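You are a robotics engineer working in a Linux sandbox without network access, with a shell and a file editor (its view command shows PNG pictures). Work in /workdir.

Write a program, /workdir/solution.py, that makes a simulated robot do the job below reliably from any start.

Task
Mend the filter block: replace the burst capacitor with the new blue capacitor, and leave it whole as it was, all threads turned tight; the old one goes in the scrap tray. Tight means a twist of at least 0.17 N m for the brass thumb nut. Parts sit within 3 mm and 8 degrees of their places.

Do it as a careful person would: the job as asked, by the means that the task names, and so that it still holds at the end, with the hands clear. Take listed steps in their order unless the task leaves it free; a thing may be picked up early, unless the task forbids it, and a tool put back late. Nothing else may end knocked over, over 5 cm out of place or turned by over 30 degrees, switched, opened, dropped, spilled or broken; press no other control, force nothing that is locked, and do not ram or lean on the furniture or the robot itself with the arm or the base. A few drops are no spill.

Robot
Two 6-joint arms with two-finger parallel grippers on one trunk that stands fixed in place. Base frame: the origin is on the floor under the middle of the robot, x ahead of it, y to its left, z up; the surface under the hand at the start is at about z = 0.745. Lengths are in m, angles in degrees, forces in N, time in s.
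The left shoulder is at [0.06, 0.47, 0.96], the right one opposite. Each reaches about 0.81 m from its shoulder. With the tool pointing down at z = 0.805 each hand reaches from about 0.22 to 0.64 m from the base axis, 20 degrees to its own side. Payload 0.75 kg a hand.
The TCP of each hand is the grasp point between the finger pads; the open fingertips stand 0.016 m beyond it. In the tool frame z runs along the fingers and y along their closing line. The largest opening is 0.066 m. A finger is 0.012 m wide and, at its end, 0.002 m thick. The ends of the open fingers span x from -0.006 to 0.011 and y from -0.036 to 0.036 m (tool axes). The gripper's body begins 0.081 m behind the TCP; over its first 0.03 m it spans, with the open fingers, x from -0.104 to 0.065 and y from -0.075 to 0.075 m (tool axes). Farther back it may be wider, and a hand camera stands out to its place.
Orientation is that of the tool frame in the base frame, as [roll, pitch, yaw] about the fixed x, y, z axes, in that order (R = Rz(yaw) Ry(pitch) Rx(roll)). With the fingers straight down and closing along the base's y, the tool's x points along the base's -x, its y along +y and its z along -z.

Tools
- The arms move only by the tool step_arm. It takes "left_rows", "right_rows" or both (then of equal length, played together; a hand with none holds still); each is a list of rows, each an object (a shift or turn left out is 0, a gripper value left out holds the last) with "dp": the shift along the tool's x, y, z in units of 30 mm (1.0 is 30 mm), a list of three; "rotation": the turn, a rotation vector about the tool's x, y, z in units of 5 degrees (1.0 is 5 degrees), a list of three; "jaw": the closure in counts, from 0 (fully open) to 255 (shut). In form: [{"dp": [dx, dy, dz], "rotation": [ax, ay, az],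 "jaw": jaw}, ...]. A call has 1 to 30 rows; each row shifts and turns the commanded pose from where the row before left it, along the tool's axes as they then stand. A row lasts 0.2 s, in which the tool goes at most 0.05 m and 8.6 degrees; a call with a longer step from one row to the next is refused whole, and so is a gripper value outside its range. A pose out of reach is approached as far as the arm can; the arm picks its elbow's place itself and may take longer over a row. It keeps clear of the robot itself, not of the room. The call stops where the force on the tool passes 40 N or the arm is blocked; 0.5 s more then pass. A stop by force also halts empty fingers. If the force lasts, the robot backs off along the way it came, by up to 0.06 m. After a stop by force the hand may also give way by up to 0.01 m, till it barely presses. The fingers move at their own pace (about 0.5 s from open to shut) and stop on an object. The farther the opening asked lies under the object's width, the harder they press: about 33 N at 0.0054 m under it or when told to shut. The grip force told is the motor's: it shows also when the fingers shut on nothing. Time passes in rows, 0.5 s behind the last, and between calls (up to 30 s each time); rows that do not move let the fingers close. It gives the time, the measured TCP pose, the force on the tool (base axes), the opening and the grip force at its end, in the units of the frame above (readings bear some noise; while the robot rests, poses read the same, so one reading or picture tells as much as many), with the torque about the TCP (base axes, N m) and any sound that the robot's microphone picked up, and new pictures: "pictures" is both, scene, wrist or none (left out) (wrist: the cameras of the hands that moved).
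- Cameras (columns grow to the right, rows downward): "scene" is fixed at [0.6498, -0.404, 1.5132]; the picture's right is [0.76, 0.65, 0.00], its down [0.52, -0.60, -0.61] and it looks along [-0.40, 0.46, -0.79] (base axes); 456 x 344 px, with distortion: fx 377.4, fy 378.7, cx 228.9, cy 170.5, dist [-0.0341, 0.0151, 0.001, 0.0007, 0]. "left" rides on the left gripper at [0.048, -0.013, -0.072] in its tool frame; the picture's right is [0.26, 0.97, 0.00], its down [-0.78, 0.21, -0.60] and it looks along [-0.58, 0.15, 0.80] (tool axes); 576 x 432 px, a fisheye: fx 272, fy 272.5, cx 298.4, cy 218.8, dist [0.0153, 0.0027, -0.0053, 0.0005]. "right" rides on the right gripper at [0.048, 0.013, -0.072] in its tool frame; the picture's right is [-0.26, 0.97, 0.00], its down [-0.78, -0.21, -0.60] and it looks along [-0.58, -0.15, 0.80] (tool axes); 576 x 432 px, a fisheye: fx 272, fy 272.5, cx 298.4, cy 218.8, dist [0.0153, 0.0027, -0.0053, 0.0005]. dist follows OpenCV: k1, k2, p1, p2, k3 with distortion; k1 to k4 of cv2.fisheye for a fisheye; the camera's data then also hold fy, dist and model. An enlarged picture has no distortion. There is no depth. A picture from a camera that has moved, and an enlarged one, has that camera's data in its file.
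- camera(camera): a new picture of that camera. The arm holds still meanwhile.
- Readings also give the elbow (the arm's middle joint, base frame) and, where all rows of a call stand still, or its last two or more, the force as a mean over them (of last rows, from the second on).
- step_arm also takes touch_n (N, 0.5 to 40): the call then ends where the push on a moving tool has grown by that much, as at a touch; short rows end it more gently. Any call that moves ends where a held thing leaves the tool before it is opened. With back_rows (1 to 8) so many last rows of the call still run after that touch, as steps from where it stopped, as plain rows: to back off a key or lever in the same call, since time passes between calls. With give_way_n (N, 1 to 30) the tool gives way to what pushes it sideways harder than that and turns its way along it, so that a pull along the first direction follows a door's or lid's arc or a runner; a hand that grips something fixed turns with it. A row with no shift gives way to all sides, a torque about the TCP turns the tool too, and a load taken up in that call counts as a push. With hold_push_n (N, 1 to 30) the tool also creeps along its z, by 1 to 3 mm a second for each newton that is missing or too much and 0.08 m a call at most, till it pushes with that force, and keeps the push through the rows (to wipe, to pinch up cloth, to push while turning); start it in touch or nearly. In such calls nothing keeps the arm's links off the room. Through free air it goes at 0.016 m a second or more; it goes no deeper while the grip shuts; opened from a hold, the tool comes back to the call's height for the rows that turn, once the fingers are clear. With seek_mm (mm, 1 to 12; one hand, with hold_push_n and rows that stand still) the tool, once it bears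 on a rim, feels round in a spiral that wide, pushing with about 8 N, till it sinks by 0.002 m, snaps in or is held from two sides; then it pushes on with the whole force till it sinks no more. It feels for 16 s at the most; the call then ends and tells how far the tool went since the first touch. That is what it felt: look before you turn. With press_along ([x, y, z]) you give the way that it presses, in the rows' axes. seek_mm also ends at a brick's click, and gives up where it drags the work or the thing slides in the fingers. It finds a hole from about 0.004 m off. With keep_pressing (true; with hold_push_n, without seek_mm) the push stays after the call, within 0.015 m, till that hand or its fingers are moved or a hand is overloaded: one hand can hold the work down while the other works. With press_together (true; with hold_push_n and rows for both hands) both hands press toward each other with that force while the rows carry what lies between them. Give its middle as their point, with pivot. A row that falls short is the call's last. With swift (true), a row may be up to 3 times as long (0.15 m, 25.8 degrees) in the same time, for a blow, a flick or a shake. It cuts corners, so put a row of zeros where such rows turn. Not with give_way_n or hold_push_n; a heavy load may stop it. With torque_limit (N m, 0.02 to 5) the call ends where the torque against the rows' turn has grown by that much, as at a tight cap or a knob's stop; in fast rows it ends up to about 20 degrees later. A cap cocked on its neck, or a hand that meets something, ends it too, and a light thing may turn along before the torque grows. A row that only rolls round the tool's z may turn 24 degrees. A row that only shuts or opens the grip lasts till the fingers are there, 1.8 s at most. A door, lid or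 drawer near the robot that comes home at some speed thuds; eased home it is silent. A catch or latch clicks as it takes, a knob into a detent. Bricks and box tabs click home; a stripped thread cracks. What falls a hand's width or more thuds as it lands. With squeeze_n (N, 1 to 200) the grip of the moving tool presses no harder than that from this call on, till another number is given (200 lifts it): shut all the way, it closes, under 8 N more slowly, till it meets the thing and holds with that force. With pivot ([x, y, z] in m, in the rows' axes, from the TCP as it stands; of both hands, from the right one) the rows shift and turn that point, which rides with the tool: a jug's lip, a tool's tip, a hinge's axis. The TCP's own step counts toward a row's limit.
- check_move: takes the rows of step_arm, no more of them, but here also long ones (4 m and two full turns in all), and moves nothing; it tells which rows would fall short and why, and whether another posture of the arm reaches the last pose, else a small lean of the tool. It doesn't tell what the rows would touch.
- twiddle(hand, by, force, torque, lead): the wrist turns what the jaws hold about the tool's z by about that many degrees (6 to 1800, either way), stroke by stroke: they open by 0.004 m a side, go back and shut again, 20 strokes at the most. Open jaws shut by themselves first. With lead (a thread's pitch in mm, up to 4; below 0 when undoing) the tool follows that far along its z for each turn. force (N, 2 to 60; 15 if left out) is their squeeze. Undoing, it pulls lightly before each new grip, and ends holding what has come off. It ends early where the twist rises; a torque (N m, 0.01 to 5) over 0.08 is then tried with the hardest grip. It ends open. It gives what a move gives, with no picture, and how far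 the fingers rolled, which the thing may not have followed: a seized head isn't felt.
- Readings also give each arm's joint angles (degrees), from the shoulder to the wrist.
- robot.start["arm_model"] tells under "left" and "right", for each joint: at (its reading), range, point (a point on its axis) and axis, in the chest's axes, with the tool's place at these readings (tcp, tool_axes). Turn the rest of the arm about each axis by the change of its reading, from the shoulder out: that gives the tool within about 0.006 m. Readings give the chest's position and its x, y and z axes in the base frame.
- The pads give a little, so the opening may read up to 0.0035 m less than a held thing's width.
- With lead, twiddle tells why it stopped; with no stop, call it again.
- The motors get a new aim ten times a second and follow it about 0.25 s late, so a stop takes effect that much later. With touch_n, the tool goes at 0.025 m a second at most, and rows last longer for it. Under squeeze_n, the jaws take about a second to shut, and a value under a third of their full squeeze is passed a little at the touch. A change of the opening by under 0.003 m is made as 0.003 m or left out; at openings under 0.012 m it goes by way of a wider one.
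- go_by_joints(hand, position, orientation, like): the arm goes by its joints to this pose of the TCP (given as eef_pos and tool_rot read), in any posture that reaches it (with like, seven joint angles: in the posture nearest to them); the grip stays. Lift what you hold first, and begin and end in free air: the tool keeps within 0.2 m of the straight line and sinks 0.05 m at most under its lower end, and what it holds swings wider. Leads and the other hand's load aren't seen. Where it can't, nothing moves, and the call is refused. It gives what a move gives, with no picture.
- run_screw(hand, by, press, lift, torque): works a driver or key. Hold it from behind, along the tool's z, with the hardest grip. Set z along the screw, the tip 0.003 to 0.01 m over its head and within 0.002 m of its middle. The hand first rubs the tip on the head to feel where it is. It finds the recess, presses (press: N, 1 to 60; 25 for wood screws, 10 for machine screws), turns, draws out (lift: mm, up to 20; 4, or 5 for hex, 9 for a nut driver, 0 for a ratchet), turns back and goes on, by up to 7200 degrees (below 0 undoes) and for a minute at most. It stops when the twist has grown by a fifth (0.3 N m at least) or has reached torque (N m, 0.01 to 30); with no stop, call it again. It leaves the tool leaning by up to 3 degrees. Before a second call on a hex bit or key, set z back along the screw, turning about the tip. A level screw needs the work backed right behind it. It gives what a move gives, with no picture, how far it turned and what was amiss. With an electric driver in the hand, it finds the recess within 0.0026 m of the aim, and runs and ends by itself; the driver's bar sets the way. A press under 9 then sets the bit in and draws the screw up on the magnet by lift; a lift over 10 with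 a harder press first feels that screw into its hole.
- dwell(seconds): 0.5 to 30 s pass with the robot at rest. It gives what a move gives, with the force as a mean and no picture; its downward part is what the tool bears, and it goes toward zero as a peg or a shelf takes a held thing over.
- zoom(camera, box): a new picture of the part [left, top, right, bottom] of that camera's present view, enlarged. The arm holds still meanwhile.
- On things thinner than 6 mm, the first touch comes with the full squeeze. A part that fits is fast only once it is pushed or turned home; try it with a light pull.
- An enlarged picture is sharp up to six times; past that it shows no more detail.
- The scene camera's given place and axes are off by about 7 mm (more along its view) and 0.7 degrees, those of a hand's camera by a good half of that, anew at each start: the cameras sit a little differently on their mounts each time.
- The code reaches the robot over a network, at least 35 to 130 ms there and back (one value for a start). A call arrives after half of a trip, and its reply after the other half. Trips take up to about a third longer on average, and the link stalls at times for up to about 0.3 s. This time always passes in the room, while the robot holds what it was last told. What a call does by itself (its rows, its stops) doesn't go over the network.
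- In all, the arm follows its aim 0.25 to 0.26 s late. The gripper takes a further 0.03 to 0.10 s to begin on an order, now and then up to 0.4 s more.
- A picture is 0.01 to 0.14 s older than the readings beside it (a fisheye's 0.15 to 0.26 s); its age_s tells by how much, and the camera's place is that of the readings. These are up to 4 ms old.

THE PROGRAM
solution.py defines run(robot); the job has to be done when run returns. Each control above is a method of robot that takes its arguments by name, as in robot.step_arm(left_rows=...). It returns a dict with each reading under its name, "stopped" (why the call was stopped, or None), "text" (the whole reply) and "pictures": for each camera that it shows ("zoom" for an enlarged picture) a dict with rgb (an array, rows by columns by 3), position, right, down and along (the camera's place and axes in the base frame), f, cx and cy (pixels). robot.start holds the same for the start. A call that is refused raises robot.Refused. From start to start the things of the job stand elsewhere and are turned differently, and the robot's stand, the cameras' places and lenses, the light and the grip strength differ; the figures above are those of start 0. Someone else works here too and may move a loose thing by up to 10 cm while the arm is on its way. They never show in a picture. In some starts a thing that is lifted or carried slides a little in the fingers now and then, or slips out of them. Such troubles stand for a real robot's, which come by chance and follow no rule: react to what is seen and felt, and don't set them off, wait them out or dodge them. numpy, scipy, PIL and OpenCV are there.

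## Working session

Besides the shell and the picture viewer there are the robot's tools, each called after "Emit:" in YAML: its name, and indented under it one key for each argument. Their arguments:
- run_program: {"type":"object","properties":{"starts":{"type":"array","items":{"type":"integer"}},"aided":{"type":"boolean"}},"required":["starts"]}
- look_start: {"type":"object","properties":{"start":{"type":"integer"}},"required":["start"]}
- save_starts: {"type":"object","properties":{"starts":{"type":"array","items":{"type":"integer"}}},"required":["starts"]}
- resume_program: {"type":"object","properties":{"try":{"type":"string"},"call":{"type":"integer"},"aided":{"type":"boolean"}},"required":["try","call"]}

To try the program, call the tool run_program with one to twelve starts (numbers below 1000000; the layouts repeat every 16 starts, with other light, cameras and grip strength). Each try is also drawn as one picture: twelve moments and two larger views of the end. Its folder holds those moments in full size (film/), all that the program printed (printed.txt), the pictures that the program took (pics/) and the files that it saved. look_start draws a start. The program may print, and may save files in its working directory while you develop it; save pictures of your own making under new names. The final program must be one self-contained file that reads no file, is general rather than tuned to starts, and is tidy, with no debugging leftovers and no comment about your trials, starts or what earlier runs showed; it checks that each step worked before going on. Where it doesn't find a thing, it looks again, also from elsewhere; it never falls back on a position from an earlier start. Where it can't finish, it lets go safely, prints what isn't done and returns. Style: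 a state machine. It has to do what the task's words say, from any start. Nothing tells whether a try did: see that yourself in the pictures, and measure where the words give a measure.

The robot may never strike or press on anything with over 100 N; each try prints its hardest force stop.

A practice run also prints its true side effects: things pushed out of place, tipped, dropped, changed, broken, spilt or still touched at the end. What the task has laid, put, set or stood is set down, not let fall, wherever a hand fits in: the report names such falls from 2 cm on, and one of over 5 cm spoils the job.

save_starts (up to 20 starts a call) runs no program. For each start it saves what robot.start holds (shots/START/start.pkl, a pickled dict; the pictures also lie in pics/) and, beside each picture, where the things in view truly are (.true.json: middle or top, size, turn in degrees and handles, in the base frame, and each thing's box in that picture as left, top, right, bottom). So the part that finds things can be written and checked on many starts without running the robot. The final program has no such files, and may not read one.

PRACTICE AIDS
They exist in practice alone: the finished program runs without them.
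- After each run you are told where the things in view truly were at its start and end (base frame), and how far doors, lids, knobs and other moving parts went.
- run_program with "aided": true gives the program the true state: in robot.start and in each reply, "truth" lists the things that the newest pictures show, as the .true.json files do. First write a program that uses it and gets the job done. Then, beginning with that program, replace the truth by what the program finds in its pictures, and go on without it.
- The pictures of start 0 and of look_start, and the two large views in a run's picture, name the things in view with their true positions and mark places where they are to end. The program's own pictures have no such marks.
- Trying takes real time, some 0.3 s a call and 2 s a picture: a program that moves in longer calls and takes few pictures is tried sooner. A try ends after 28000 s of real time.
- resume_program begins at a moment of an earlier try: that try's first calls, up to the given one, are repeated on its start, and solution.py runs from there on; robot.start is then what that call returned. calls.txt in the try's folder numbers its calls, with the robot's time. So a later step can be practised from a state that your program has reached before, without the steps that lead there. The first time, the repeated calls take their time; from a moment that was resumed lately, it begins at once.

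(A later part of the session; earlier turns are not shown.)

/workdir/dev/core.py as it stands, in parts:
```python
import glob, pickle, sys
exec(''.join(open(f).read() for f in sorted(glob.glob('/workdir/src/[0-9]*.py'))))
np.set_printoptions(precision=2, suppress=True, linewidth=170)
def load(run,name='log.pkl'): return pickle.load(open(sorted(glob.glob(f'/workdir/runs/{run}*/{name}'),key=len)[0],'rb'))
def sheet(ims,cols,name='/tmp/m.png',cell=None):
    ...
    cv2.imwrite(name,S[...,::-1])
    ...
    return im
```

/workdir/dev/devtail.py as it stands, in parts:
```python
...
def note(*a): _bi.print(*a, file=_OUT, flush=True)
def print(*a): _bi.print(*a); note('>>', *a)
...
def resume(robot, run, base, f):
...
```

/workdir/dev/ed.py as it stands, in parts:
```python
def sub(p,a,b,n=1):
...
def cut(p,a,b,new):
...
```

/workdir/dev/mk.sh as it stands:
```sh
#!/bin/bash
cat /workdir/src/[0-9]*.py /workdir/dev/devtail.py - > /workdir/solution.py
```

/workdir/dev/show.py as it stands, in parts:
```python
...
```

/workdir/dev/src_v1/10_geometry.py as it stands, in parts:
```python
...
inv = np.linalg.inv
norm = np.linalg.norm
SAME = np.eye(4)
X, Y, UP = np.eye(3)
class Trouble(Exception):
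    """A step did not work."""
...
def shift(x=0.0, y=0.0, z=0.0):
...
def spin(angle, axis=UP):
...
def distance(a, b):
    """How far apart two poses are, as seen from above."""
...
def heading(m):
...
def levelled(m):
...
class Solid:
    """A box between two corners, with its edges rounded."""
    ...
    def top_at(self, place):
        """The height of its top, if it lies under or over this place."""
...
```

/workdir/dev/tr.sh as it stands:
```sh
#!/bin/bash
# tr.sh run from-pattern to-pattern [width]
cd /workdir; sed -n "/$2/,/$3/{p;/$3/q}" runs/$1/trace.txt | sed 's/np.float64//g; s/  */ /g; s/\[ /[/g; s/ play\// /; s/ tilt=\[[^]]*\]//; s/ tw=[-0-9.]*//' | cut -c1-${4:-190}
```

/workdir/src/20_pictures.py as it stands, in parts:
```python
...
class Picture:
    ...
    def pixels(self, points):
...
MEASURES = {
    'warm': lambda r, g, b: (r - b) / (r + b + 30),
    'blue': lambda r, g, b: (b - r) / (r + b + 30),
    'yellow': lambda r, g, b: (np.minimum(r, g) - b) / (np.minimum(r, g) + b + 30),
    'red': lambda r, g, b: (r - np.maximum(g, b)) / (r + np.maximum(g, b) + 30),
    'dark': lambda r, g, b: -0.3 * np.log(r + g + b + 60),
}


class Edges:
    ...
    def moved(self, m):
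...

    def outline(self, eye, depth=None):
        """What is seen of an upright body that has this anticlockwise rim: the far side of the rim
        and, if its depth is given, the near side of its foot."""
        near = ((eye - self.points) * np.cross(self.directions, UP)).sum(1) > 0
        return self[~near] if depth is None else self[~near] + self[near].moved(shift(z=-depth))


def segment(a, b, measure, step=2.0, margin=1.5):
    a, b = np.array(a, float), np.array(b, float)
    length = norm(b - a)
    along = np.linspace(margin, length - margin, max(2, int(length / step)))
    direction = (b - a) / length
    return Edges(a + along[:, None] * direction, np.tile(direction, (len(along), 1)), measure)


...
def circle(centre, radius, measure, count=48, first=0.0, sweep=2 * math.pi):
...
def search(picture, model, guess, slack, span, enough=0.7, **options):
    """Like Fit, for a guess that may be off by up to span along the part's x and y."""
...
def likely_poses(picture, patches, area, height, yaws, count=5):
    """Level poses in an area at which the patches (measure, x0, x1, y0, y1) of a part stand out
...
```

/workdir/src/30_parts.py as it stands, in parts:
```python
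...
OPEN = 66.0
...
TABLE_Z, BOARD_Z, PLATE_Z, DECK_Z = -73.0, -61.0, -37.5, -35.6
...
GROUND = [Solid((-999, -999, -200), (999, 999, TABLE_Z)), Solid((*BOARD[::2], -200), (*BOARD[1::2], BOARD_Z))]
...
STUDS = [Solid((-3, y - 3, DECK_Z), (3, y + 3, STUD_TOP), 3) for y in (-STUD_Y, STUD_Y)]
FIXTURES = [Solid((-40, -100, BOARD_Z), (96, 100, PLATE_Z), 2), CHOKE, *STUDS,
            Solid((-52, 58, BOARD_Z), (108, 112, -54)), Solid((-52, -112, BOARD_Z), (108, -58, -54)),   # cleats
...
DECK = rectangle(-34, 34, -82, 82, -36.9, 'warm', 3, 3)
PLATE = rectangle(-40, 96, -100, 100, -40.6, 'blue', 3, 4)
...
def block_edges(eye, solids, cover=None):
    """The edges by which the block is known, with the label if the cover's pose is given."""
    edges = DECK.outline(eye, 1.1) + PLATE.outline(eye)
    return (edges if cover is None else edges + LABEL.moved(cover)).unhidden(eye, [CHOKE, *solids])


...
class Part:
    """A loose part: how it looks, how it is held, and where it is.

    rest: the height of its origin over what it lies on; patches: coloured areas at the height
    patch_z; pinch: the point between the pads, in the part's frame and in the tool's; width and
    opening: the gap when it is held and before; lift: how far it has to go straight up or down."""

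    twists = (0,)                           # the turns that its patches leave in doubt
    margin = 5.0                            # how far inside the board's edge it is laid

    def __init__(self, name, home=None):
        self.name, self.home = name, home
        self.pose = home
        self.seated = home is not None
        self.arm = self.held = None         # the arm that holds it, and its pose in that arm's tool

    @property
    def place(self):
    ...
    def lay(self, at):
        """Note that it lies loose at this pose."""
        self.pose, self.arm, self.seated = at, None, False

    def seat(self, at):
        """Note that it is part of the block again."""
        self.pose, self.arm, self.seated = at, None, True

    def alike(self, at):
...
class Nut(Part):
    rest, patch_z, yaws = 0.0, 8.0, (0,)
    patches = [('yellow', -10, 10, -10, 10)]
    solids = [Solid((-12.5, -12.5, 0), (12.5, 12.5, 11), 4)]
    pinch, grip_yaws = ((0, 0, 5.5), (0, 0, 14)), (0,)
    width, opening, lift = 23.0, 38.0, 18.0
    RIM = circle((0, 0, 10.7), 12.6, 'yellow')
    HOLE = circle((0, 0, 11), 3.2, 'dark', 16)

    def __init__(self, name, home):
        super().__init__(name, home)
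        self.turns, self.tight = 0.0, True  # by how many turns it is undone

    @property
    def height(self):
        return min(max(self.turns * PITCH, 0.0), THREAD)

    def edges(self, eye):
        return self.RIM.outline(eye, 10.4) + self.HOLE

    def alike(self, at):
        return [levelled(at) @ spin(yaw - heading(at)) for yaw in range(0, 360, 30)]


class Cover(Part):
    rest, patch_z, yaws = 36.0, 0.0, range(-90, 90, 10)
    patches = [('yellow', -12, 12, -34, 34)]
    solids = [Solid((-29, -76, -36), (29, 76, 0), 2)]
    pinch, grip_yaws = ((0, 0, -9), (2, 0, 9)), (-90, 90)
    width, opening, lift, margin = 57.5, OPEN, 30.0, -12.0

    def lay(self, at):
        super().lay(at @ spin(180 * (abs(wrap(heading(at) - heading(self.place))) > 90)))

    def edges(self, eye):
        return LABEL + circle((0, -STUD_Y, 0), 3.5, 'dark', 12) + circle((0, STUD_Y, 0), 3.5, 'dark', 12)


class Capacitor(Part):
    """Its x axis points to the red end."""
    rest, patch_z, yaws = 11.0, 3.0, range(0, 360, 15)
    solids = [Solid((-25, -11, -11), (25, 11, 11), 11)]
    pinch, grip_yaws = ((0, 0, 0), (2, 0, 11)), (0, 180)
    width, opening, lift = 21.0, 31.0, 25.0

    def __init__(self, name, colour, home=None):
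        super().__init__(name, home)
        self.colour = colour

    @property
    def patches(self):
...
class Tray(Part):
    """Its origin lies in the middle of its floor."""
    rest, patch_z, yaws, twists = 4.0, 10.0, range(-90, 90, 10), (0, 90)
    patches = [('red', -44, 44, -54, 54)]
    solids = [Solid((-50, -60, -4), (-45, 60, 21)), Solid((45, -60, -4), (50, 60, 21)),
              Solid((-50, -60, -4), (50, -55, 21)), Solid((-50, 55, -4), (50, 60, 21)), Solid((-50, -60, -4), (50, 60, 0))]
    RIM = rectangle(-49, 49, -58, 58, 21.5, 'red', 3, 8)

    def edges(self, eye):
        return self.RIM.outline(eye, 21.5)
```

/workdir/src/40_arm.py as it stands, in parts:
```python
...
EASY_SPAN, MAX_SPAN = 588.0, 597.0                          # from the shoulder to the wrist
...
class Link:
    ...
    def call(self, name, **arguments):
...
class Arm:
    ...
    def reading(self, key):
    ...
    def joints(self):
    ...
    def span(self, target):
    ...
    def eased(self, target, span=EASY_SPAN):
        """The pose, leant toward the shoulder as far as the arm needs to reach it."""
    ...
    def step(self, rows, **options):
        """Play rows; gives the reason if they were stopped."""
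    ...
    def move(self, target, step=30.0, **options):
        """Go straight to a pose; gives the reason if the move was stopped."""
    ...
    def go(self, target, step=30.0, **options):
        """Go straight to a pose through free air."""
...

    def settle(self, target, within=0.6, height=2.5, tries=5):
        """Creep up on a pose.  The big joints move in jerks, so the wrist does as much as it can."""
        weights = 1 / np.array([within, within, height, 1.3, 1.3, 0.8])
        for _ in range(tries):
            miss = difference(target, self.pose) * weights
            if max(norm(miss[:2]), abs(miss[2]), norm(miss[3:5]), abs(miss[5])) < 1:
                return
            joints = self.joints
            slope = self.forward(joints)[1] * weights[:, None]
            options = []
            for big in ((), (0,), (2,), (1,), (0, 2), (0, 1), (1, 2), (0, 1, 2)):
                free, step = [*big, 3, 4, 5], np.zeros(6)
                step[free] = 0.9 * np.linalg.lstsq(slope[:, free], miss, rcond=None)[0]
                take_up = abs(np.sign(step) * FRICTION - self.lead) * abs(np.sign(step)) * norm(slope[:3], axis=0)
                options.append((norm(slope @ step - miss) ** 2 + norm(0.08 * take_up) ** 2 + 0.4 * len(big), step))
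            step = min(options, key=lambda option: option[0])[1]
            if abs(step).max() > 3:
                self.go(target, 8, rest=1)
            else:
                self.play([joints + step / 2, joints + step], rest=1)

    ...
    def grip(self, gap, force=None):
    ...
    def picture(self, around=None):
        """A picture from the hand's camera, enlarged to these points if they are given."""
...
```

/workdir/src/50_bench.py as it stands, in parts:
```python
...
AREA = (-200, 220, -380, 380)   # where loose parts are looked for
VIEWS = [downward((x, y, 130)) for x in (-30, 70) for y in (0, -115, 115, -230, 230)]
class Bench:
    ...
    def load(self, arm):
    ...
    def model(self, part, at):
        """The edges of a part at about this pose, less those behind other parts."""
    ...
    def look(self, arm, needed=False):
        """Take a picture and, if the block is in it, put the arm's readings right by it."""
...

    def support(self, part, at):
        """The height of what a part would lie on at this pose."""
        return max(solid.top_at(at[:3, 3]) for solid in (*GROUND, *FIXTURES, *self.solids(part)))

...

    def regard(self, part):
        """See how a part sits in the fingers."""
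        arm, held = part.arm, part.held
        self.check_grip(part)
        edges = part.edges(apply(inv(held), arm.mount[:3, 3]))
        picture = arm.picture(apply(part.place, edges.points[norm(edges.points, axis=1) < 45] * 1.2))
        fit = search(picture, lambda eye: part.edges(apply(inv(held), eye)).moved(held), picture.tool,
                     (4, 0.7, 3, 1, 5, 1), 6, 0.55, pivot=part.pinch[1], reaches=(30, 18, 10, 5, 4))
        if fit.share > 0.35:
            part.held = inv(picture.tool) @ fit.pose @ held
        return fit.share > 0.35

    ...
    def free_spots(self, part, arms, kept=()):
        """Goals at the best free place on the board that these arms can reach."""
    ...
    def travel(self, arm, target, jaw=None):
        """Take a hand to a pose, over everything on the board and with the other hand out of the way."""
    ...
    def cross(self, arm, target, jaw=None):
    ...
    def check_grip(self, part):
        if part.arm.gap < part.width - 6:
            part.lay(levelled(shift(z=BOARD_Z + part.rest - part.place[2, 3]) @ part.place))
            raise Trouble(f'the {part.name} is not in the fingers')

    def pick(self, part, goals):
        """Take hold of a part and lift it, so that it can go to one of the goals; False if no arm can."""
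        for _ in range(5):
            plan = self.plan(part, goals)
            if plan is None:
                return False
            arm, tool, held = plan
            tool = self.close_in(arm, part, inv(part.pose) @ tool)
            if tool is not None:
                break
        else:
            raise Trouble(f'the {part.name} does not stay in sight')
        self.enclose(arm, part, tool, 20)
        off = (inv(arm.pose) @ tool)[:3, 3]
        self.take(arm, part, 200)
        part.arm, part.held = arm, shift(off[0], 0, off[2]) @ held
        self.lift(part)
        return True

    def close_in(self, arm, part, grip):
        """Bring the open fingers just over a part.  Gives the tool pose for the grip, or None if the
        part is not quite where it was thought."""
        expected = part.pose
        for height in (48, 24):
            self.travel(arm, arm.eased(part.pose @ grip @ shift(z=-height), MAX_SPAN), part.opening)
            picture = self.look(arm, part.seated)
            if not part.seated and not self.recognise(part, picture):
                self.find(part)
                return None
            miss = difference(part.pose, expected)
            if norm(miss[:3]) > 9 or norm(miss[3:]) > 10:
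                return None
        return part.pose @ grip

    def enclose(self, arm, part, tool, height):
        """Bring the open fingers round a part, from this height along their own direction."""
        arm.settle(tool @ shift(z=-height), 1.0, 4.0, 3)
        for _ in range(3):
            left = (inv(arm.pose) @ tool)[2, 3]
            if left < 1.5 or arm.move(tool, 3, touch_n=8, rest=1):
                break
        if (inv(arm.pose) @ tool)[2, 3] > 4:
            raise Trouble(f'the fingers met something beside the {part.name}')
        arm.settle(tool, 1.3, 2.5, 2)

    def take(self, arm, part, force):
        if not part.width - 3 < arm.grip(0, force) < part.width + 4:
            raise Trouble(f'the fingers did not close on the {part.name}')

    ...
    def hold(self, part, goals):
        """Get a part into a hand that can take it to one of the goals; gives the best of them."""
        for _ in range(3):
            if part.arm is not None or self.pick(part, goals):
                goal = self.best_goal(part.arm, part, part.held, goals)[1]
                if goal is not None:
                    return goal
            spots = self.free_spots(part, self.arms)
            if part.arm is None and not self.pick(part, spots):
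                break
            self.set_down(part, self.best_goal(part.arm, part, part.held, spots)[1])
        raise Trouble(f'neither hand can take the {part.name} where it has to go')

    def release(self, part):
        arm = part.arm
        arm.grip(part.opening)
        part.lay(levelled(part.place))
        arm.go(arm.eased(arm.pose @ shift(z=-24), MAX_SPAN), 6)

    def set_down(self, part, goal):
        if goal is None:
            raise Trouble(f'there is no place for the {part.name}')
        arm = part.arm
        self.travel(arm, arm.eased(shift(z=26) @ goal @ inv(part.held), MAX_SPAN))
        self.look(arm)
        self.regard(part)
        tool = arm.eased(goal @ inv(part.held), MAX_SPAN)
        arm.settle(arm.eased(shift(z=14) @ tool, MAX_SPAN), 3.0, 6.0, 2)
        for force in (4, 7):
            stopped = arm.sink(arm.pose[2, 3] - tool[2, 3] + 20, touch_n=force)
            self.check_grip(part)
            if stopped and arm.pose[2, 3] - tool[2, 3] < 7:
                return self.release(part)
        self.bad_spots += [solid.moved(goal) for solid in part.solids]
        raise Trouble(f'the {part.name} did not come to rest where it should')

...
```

```bash
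cd /workdir; grep "look #" runs/030_start0/trace.txt | awk '{print $2}' | tr '\n' ' ' | cut -c50-110; python3 dev/show.py 030_start0 0 3 400 135n 155 161n; cp /tmp/m.png /tmp/a.png; python3 dev/show.py 030_start3 0 3 400 142n 156 162n; python3 -c "
import cv2,numpy as np
a=cv2.imread('/tmp/a.png');b=cv2.imread('/tmp/m.png');cv2.imwrite('/tmp/m.png',np.vstack([a,b]))"
```

```text
6 #140 #142 #152 #154 #161 #166 #168 #178 #181 #184 #195 #197Traceback (most recent call last):
  File "/workdir/dev/show.py", line 7, in <module>
    n=int(c.rstrip('n'))-base-1; im=list(LOG[n][3]['pictures'].values())[0]['rgb'].copy()
                                    ~~~~~~~~~~~~~~~~~~~~~~~~~~~~~~~~~~~~^^^
IndexError: list index out of range
Traceback (most recent call last):
  File "<string>", line 3, in <module>
    a=cv2.imread('/tmp/a.png');b=cv2.imread('/tmp/m.png');cv2.imwrite('/tmp/m.png',np.vstack([a,b]))
                                                                                   ~~~~~~~~~^^^^^^^
ValueError: all the input array dimensions except for the concatenation axis must match exactly, but along dimension 1, the array at index 0 has size 1152 and the array at index 1 has size 1200
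```

```bash
cd /workdir; python3 dev/show.py 030_start0 0 3 400 142n 155 161n; cp /tmp/m.png /tmp/a.png; python3 dev/show.py 030_start3 0 3 400 142n 156 162n; python3 -c "
import cv2,numpy as np
a=cv2.imread('/tmp/a.png');b=cv2.imread('/tmp/m.png');cv2.imwrite('/tmp/m.png',np.vstack([a,b]))"
```

```text
(no output)
```

View /tmp/m.png

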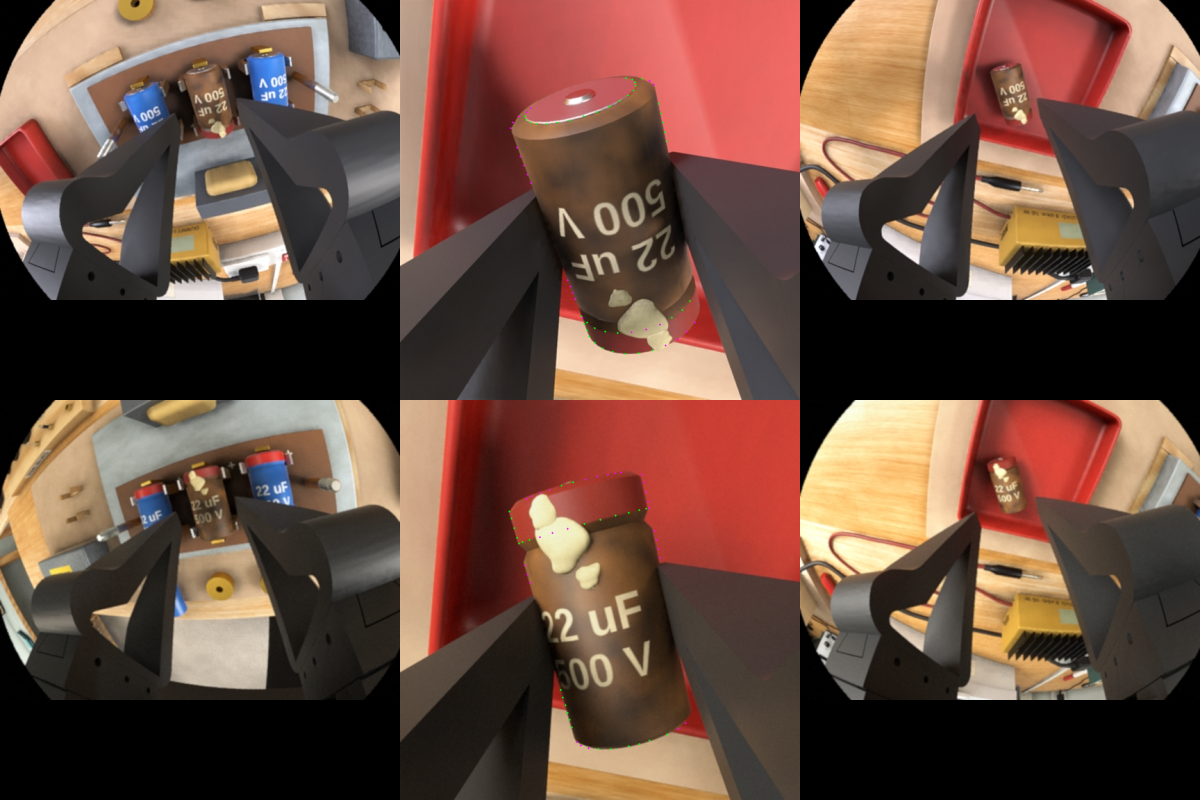

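```bash
cd /workdir; cat dev/ed.py; cp -r src dev/src_v2; python3 - <<'EOF'
exec(open('/workdir/dev/ed.py').read())
sub('20',"""    'dark': lambda r, g, b: -0.3 * np.log(r + g + b + 60),
""","""    'dark': lambda r, g, b: -0.3 * np.log(r + g + b + 60),
    'brown': lambda r, g, b: MEASURES['yellow'](r, g, b) + MEASURES['dark'](r, g, b),
""")
# parts
sub('30',"""    edges = DECK.outline(eye, 1.1) + PLATE.outline(eye)
""","""    edges = DECK.outline(eye, 1.1) + PLATE.outline(eye, slant=0.22)
""")
cut('20',"    def outline(self, eye, depth=None):","def segment(",'''    def outline(self, eye, depth=None, slant=0.0):
        """What is seen of an upright body that has this anticlockwise rim: the far side of the rim,
        where the line of sight passes it with at least this slant, and, if its depth is given, the
        near side of its foot."""
        near = ((eye - self.points) * (np.cross(self.directions, UP) + slant * UP)).sum(1) > 0
        return self[~near] if depth is None else self[~near] + self[near].moved(shift(z=-depth))


''')
sub('30',"""FIXTURES = [""","""CLIPS = Solid((-22, -50, DECK_Z), (22, 50, -23.5))      # bear a capacitor that is not pushed home
FIXTURES = [""")
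sub('30',"""    margin = 5.0                            # how far inside the board's edge it is laid
""","""    play = (1, 1, 10)                       # how far it may be turned from where it is expected
    margin = 5.0                            # how far inside the board's edge it is laid
    small = True                            # whether it can lie on other parts
""")
sub('30',"""        self.seated = home is not None
""","""        self.seated, self.lost = home is not None, home is None
""")
sub('30',"""        self.pose, self.arm, self.seated = at, None, False

""","""        self.pose, self.arm, self.seated, self.lost = at, None, False, False

    def lose(self):
        \"\"\"Note that it has to be looked for, near its last place.\"\"\"
        self.lay(self.place)
        self.lost = True

""")
sub('30',"""        self.pose, self.arm, self.seated = at, None, True
""","""        self.pose, self.arm, self.seated, self.lost = at, None, True, False
""")
sub('30',"""    rest, patch_z, yaws = 0.0, 8.0, (0,)
""","""    rest, patch_z, yaws, play = 0.0, 8.0, (0,), (1, 1, 0)
""")
sub('30',"""    HOLE = circle((0, 0, 11), 3.2, 'dark', 16)
""","")
sub('30',"""        return self.RIM.outline(eye, 10.4) + self.HOLE
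""","""        return self.RIM.outline(eye, 10.4) + circle((0, 0, 11), 3.2, 'dark' if self.arm is None else 'red', 16)
""")
sub('30',"""    rest, patch_z, yaws = 36.0, 0.0, range(-90, 90, 10)
""","""    rest, patch_z, yaws, small = 36.0, 0.0, range(-90, 90, 10), False
""")
sub('30',"""    rest, patch_z, yaws = 11.0, 3.0, range(0, 360, 15)
""","""    rest, patch_z, yaws, play = 11.0, 3.0, range(0, 360, 15), (0, 2, 10)
""")
sub('30',"""    rest, patch_z, yaws, twists = 4.0, 10.0, range(-90, 90, 10), (0, 90)
""","""    rest, patch_z, yaws, twists, small = 4.0, 10.0, range(-90, 90, 10), (0, 90), False
""")
sub('30',"((0, 0, 0), (2, 0, 11)), (0, 180)","((0, 0, 0), (2, 0, 10)), (0, 180)")
sub('40',"""        weights = 1 / np.array([within, within, height, 1.3, 1.3, 0.8])
""","""        weights = 1 / np.array([within, within, height, 1.6 * within, 1.6 * within, 1.1 * within])
""")
sub('40',"def settle(self, target, within=0.6, height=2.5, tries=5):","def settle(self, target, within, height=2.5, tries=5):")
cut('50',"    def support(self, part, at):","    def regard(",'''    def resting(self, part, at):
        """The level pose in which a part would lie at this place."""
        solids = [*GROUND, *FIXTURES, *([CLIPS, *self.solids(part)] if part.small else [])]
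        height = max(solid.top_at(at[:3, 3]) for solid in solids if solid not in STUDS)
        return shift(*at[:2, 3], height + part.rest) @ spin(heading(at))

    def guesses(self, part, picture):
        """Poses in which a part may be lying, the likeliest first."""
        if part.pose is not None:
            yield self.resting(part, part.pose)
            yield part.pose
        others = [picture.pixels(other.place[:3, 3]) for other in self.parts
                  if type(other) is type(part) and other is not part and other.pose is not None]
        for surface in (BOARD_Z, PLATE_Z, TABLE_Z, 0.0, -17.0):
            for score, at in likely_poses(picture, part.patches, AREA, surface + part.rest + part.patch_z, part.yaws):
                at, resting = at @ shift(z=-part.patch_z), self.resting(part, at)
                taken = any(norm(picture.pixels(at[:3, 3]) - other) < 0.07 * picture.focal[0] for other in others)
                if score > 0.12 and not taken and abs(resting[2, 3] - at[2, 3]) < 7:
                    yield from (at @ spin(twist) for twist in part.twists)

    def recognise(self, part, picture):
        """Note where a part that lies about is, if it is in the picture."""
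        slack, best = (6, 6, min(1 + picture.spread, 4), *part.play), None
        for at in self.guesses(part, picture):
            fit = search(picture, self.model(part, at), at, slack, 8)
            best = fit if best is None or fit.share > best.share + 0.05 else best
            if best.share > 0.75:
                break
        if best is None or best.share < 0.58:
            return False
        part.lay(best.pose)
        return True

    def survey(self, view):
        """A picture by the free hand that is nearest to a pose, from there."""
        arm = min((arm for arm in self.arms if self.load(arm) is None), key=lambda arm: arm.span(view))
        self.travel(arm, arm.eased(view), OPEN)
        return self.look(arm)

    def find(self, part):
        """Look for a part from one place after another, the likeliest first."""
        near = SAME if part.pose is None else part.pose
        for view in sorted(VIEWS, key=lambda view: distance(view @ shift(-10), near)):
            within_reach = any(self.load(arm) is None and arm.span(view) < EASY_SPAN + 80 for arm in self.arms)
            if within_reach and self.recognise(part, self.survey(view)):
                return
        raise Trouble(f'the {part.name} is nowhere to be seen')

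''')
sub('50',"""            part.lay(levelled(shift(z=BOARD_Z + part.rest - part.place[2, 3]) @ part.place))
""","""            part.lose()
""")
sub('50',"""        for _ in range(5):
            plan = self.plan(part, goals)
""","""        for _ in range(5):
            if part.lost:
                self.find(part)
            plan = self.plan(part, goals)
""")
sub('50',"""                self.find(part)
                return None
""","""                part.lose()
                return None
""")
cut('50',"        arm.settle(tool @ shift(z=-height), 1.0, 4.0, 3)","    def take(",'''        arm.settle(tool @ shift(z=-height), 1.1, 4.0, 3)
        for _ in range(3):
            if (inv(arm.pose) @ tool)[2, 3] < 1.5:
                break
            arm.move(tool, 3, touch_n=8, rest=1)
        if (inv(arm.pose) @ tool)[2, 3] > 4:
            raise Trouble(f'the fingers met something beside the {part.name}')
        arm.settle(tool, 1.6, 2.2, 4)

''')
sub('50',"""        part.lay(levelled(part.place))
        arm.go(""","""        part.lay(part.place)
        arm.go(""")
sub('50',"""                return self.release(part)
""","""                self.release(part)
                return part.lay(self.resting(part, part.pose))
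""")
sub('50',"""            spots = self.free_spots(part, self.arms)
""","""            spots = self.free_spots(part, self.arms)
""")
EOF
grep -n "for _ in range(3):" -A4 src/50_bench.py | sed -n 1,8p; git -C /workdir status 2>/dev/null | head -1; grep -h "roll/tighten_nut" runs/030_start{0,3,9,12}/trace.txt | awk '{print $1,$2,$3,$5,$6,$(NF-9),$(NF-8),$(NF-7)}' | head -0; python3 - <<'EOF'
import re,glob
for d in sorted(glob.glob('/workdir/runs/030*'))+sorted(glob.glob('/workdir/runs/029*')):
    T=open(d+'/trace.txt').read().split('\n'); j=0; tot=0; out=[]
    for l in T:
        if l.startswith('== tighten'): tot=0; out.append('|')
        m=re.search(r' j=(-?\d+)',l)
        if not m: continue
        if 'roll/tighten_nut' in l:
            dj=abs(int(m[1])-j); tot+=dj
            if 'stopped' in l or '0.26' in l: out.append(f"{'H' if 'torqu=0.26' in l else 'L'}{dj}({tot/360:.2f})")
        j=int(m[1])
    print(d[14:],' '.join(out))
EOF
```

```text
def sub(p,a,b,n=1):
    p=P_(p); s=open(p).read(); assert s.count(a)>=1,(p,a); open(p,'w').write(s.replace(a,b) if n==0 else s.replace(a,b,n))
def cut(p,a,b,new):
    p=P_(p); s=open(p).read(); i=s.index(a); j=s.index(b,i+1) if b else len(s); open(p,'w').write(s[:i]+new+s[j:])
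def P_(p):
    import glob
    return glob.glob(f'/workdir/src/{p}*')[0] if '/' not in p else p
246:        for _ in range(3):
247-            if (inv(arm.pose) @ tool)[2, 3] < 1.5:
248-                break
249-            arm.move(tool, 3, touch_n=8, rest=1)
250-        if (inv(arm.pose) @ tool)[2, 3] > 4:
--
260:        for _ in range(3):
261-            left = start + part.lift - arm.pose[2, 3]
030_start0 | L234(5.97) H8(5.99) | L265(6.06) H2(6.06)
030_start12 | L275(6.09) H9(6.11) | L311(6.19) H2(6.20)
030_start3 | L285(6.11) H30(6.19) | L276(6.09) H12(6.12)
030_start9 | L267(6.06) H1(6.07) | L290(6.13) H21(6.19)
029_start0 
029_start1 
029_start4 
029_start7 
```

```bash
cd /workdir; dev/tr.sh 030_start9 '== tighten_nut' '== seat_nut' 150 | tail -9; grep -n "== tighten" runs/030_start9/trace.txt; dev/mk.sh <<'EOF'
def exp(J):
    arm = J.arms[0]; nut = J.moving
    def yaw():
        o = J.link.call('camera', camera='left')
        return [(x.get('yaw'), round(x['centre'][2]*1000,1)) for x in o['truth'] if 'nut' in x['name'] and x['centre'][2] > .81]
    arm.lead = np.zeros(6)
    arm.grip(38); note('open', yaw())
    for k in range(3):
        arm.step([{'dp':[0,0,0]}]*3); note('rest twist', arm.twist)
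    arm.step([{'rotation':[0,0,1]}]+[{'dp':[0,0,0]}]*3); note('rest twist after cw', arm.twist)
    arm.grip(0, 200); note('shut', arm.gap, arm.reading('grasp_force'), yaw())
    for k in range(22):
        arm.step([{'rotation':[0,0,0.4]}]+[{'dp':[0,0,0]}]*3)
        note('STEP', 2*k+2, round(arm.joints[5],1), round(arm.twist,3), round(arm.gap,1), yaw())
    arm.grip(38); note('open', yaw())
def run(robot): resume(robot, '030_start9', 290, exp)
EOF
```

```text
 #283 t=501 l grip/take n=1 squee=15 p=[-0.7 65.3 17.6] j=160 sp=434 F=[-0.6, 0.7, 1.4] gap=23.1 
 #284 t=505 l roll/tighten_nut n=14 torqu=0.1 p=[1.4 64.7 17.4] j=-107 sp=435 F=[0.1, 0.8, -0.5] gap=22.8 stopped in row 14 
 #285 t=506 l grip/regrip n=1 p=[0.3 64.5 17.3] j=-107 sp=435 F=[-0.9, 0.4, 0.1] gap=37.7 
 #286 t=509 l roll/regrip n=12 torqu=0.3 p=[0.9 63.1 17.4] j=160 sp=434 F=[0.0, 0.0, 0.5] gap=37.7 
 #287 t=510 l grip/take n=1 squee=200 p=[1. 63.8 17.4] j=160 sp=434 F=[0.8, -0.4, 0.1] gap=22.1 
 #288 t=511 l roll/tighten_nut n=30 torqu=0.26 p=[0.8 64.1 17.4] j=159 sp=434 F=[-2.4, 0.5, 1.3] gap=22.1 stopped in row 3 
 #289 t=513 l grip/tighten_nut n=1 p=[0.8 63.5 17.4] j=159 sp=435 F=[-0.3, -0.2, 1.2] gap=38.1 
 #290 t=514 l tighten_nut n=3 p=[-1.1 64.5 50. ] j=160 sp=439 F=[-0.5, -0.4, -1.5] gap=38.1 
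== seat_nut at call 290
264:== tighten_nut at call 244
370:== tighten_nut at call 336
```

Emit:
resume_program:
  try: "030_start9"
  call: 288
  aided: true

```text
start 9: the program ran to its end; ended at 554 s after 54 calls; force stops 0; side effects: none; picture: runs/031_start9/film.png
truly, at the start (base frame, m): grey filter cover middle [0.425, 0.18, 0.8], turned -90.0 degrees; blue capacitor middle [0.344, 0.121, 0.768], turned -176.0 degrees; brass thumb nut middle [0.425, 0.244, 0.823], turned -90.0 degrees; brass thumb nut middle [0.425, 0.116, 0.823], turned -90.0 degrees; scrap tray top [0.448, -0.045, 0.761], turned -90.0 degrees; scrap tray middle [0.448, -0.045, 0.769], turned -90.0 degrees; filter block middle [0.453, 0.18, 0.793], turned -90.0 degrees; filter board middle [0.438, 0.18, 0.761], turned -90.0 degrees; speaker plug middle [0.578, -0.02, 0.752], turned -177.0 degrees; dummy load middle [0.658, 0.06, 0.781], turned -90.0 degrees; speaker lead middle [0.624, -0.165, 0.748]; spare preamp valve middle [0.635, 0.395, 0.798], turned -90.0 degrees; amplifier cord middle [0.711, -0.178, 0.768]
truly, at the end (base frame, m): grey filter cover middle [0.425, 0.18, 0.8], turned -90.0 degrees; brass thumb nut middle [0.424, 0.245, 0.823], turned 152.0 degrees; brass thumb nut middle [0.414, 0.038, 0.762], turned 143.0 degrees; burst capacitor middle [0.422, -0.027, 0.772], turned -150.0 degrees; scrap tray top [0.448, -0.045, 0.761], turned -90.0 degrees; filter block middle [0.452, 0.181, 0.793], turned -90.0 degrees; filter board middle [0.438, 0.18, 0.761], turned -90.0 degrees; spare preamp valve middle [0.635, 0.395, 0.798], turned -90.0 degrees; valve rack middle [0.615, 0.45, 0.756], turned -90.0 degrees; scrap tray middle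 [0.448, -0.045, 0.769], turned -90.0 degrees; dummy load middle [0.658, 0.06, 0.781], turned -90.0 degrees; speaker plug middle [0.578, -0.02, 0.752], turned -177.0 degrees; spare rectifier valve middle [0.63, 0.51, 0.815], turned -90.0 degrees; bench outlet switch middle [0.759, 0.25, 0.784], turned to -12.0 degrees (shut -12.0, open 12.0); amplifier plug middle [0.755, 0.172, 0.793], turned -90.0 degrees; rectifier retainer middle [0.673, -0.488, 0.857], turned to -0.0 degrees (shut 0.0, open 14.0)
truly, parts that move: test button slides from 0 (shut) to 2 (open) mm: -0 at the start, -0 to -0 on the way, -0 at the end; valve type knob turns from -50 (shut) to 100 (open) degrees: -0 at the start, -0 to -0 on the way, -0 at the end; bench outlet switch turns from -12 (shut) to 12 (open) degrees: -12 at the start, -12 to -12 on the way, -12 at the end; rectifier retainer turns from 0 (shut) to 14 (open) degrees: -0 at the start, -0 to -0 on the way, -0 at the end
```

```bash
cd /workdir; grep -v "^  #" runs/031_start9/trace.txt | cut -c1-150
```

```text
open [(155.0, 823.0)]
rest twist 0.029459092794693647
rest twist 0.019861293147094814
rest twist 0.01922654470040099
rest twist after cw 0.04938445780138102
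shut 22.4 32.3 [(155.0, 823.0)]
STEP 2 153.4 0.354 22.8 [(155.0, 823.0)]
STEP 4 151.3 0.343 22.8 [(155.0, 823.0)]
STEP 6 149.4 0.42 23.1 [(154.0, 823.0)]
STEP 8 147.3 0.399 23.1 [(154.0, 823.0)]
STEP 10 145.2 0.351 23.5 [(154.0, 823.0)]
STEP 12 143.3 0.367 23.5 [(153.0, 823.0)]
STEP 14 141.0 0.349 23.5 [(153.0, 823.0)]
STEP 16 139.2 0.292 23.5 [(153.0, 823.0)]
STEP 18 136.6 0.114 23.1 [(153.0, 823.0)]
STEP 20 135.2 0.196 23.1 [(153.0, 823.0)]
STEP 22 132.5 -0.003 22.8 [(153.0, 823.0)]
STEP 24 130.8 0.047 22.4 [(153.0, 823.0)]
STEP 26 129.1 0.135 22.1 [(153.0, 823.0)]
STEP 28 126.8 0.097 21.8 [(153.0, 823.0)]
STEP 30 125.0 0.156 21.8 [(153.0, 823.0)]
STEP 32 123.2 0.186 21.8 [(153.0, 823.0)]
STEP 34 121.3 0.217 21.4 [(152.0, 823.0)]
STEP 36 119.3 0.301 21.4 [(152.0, 823.0)]
STEP 38 117.2 0.252 21.8 [(152.0, 823.0)]
STEP 40 115.0 0.294 21.8 [(152.0, 823.0)]
STEP 42 112.9 0.126 21.1 [(152.0, 823.0)]
STEP 44 110.8 0.246 21.1 [(152.0, 823.0)]
open [(152.0, 823.0)]
```

```bash
cd /workdir; python3 - <<'EOF'
import pickle,glob
seen={}
for d in sorted(glob.glob('runs/0*/log.pkl')):
    s=d.split('start')[1].split('/')[0]
    if s in seen and seen[s][0]>20 and seen[s][1]>20: continue
    try: L=pickle.load(open(d,'rb'))
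    except Exception as e: continue
    f=[max([o.get(h+'_grasp_force',0) for *_,o in L]+[0]) for h in ('left','right')]
    seen[s]=[max(a,b) for a,b in zip(f,seen.get(s,[0,0]))]
print(seen)
EOF
du -sh runs; df -h /workdir | tail -1
```

```text
{'0': [33.7, 33.6], '2': [0.2, 0.2], '15': [33.5, 33.5], '1': [33.8, 0.2], '13': [33.7, 33.7], '4': [33.7, 33.5], '9': [33.5, 0.2], '6': [0.3, 0.2], '7': [33.5, 33.7], '12': [33.9, 33.7], '3': [33.7, 33.3]}
2.5G	runs
/dev/vda        252G  4.2G   77G   6% /
```

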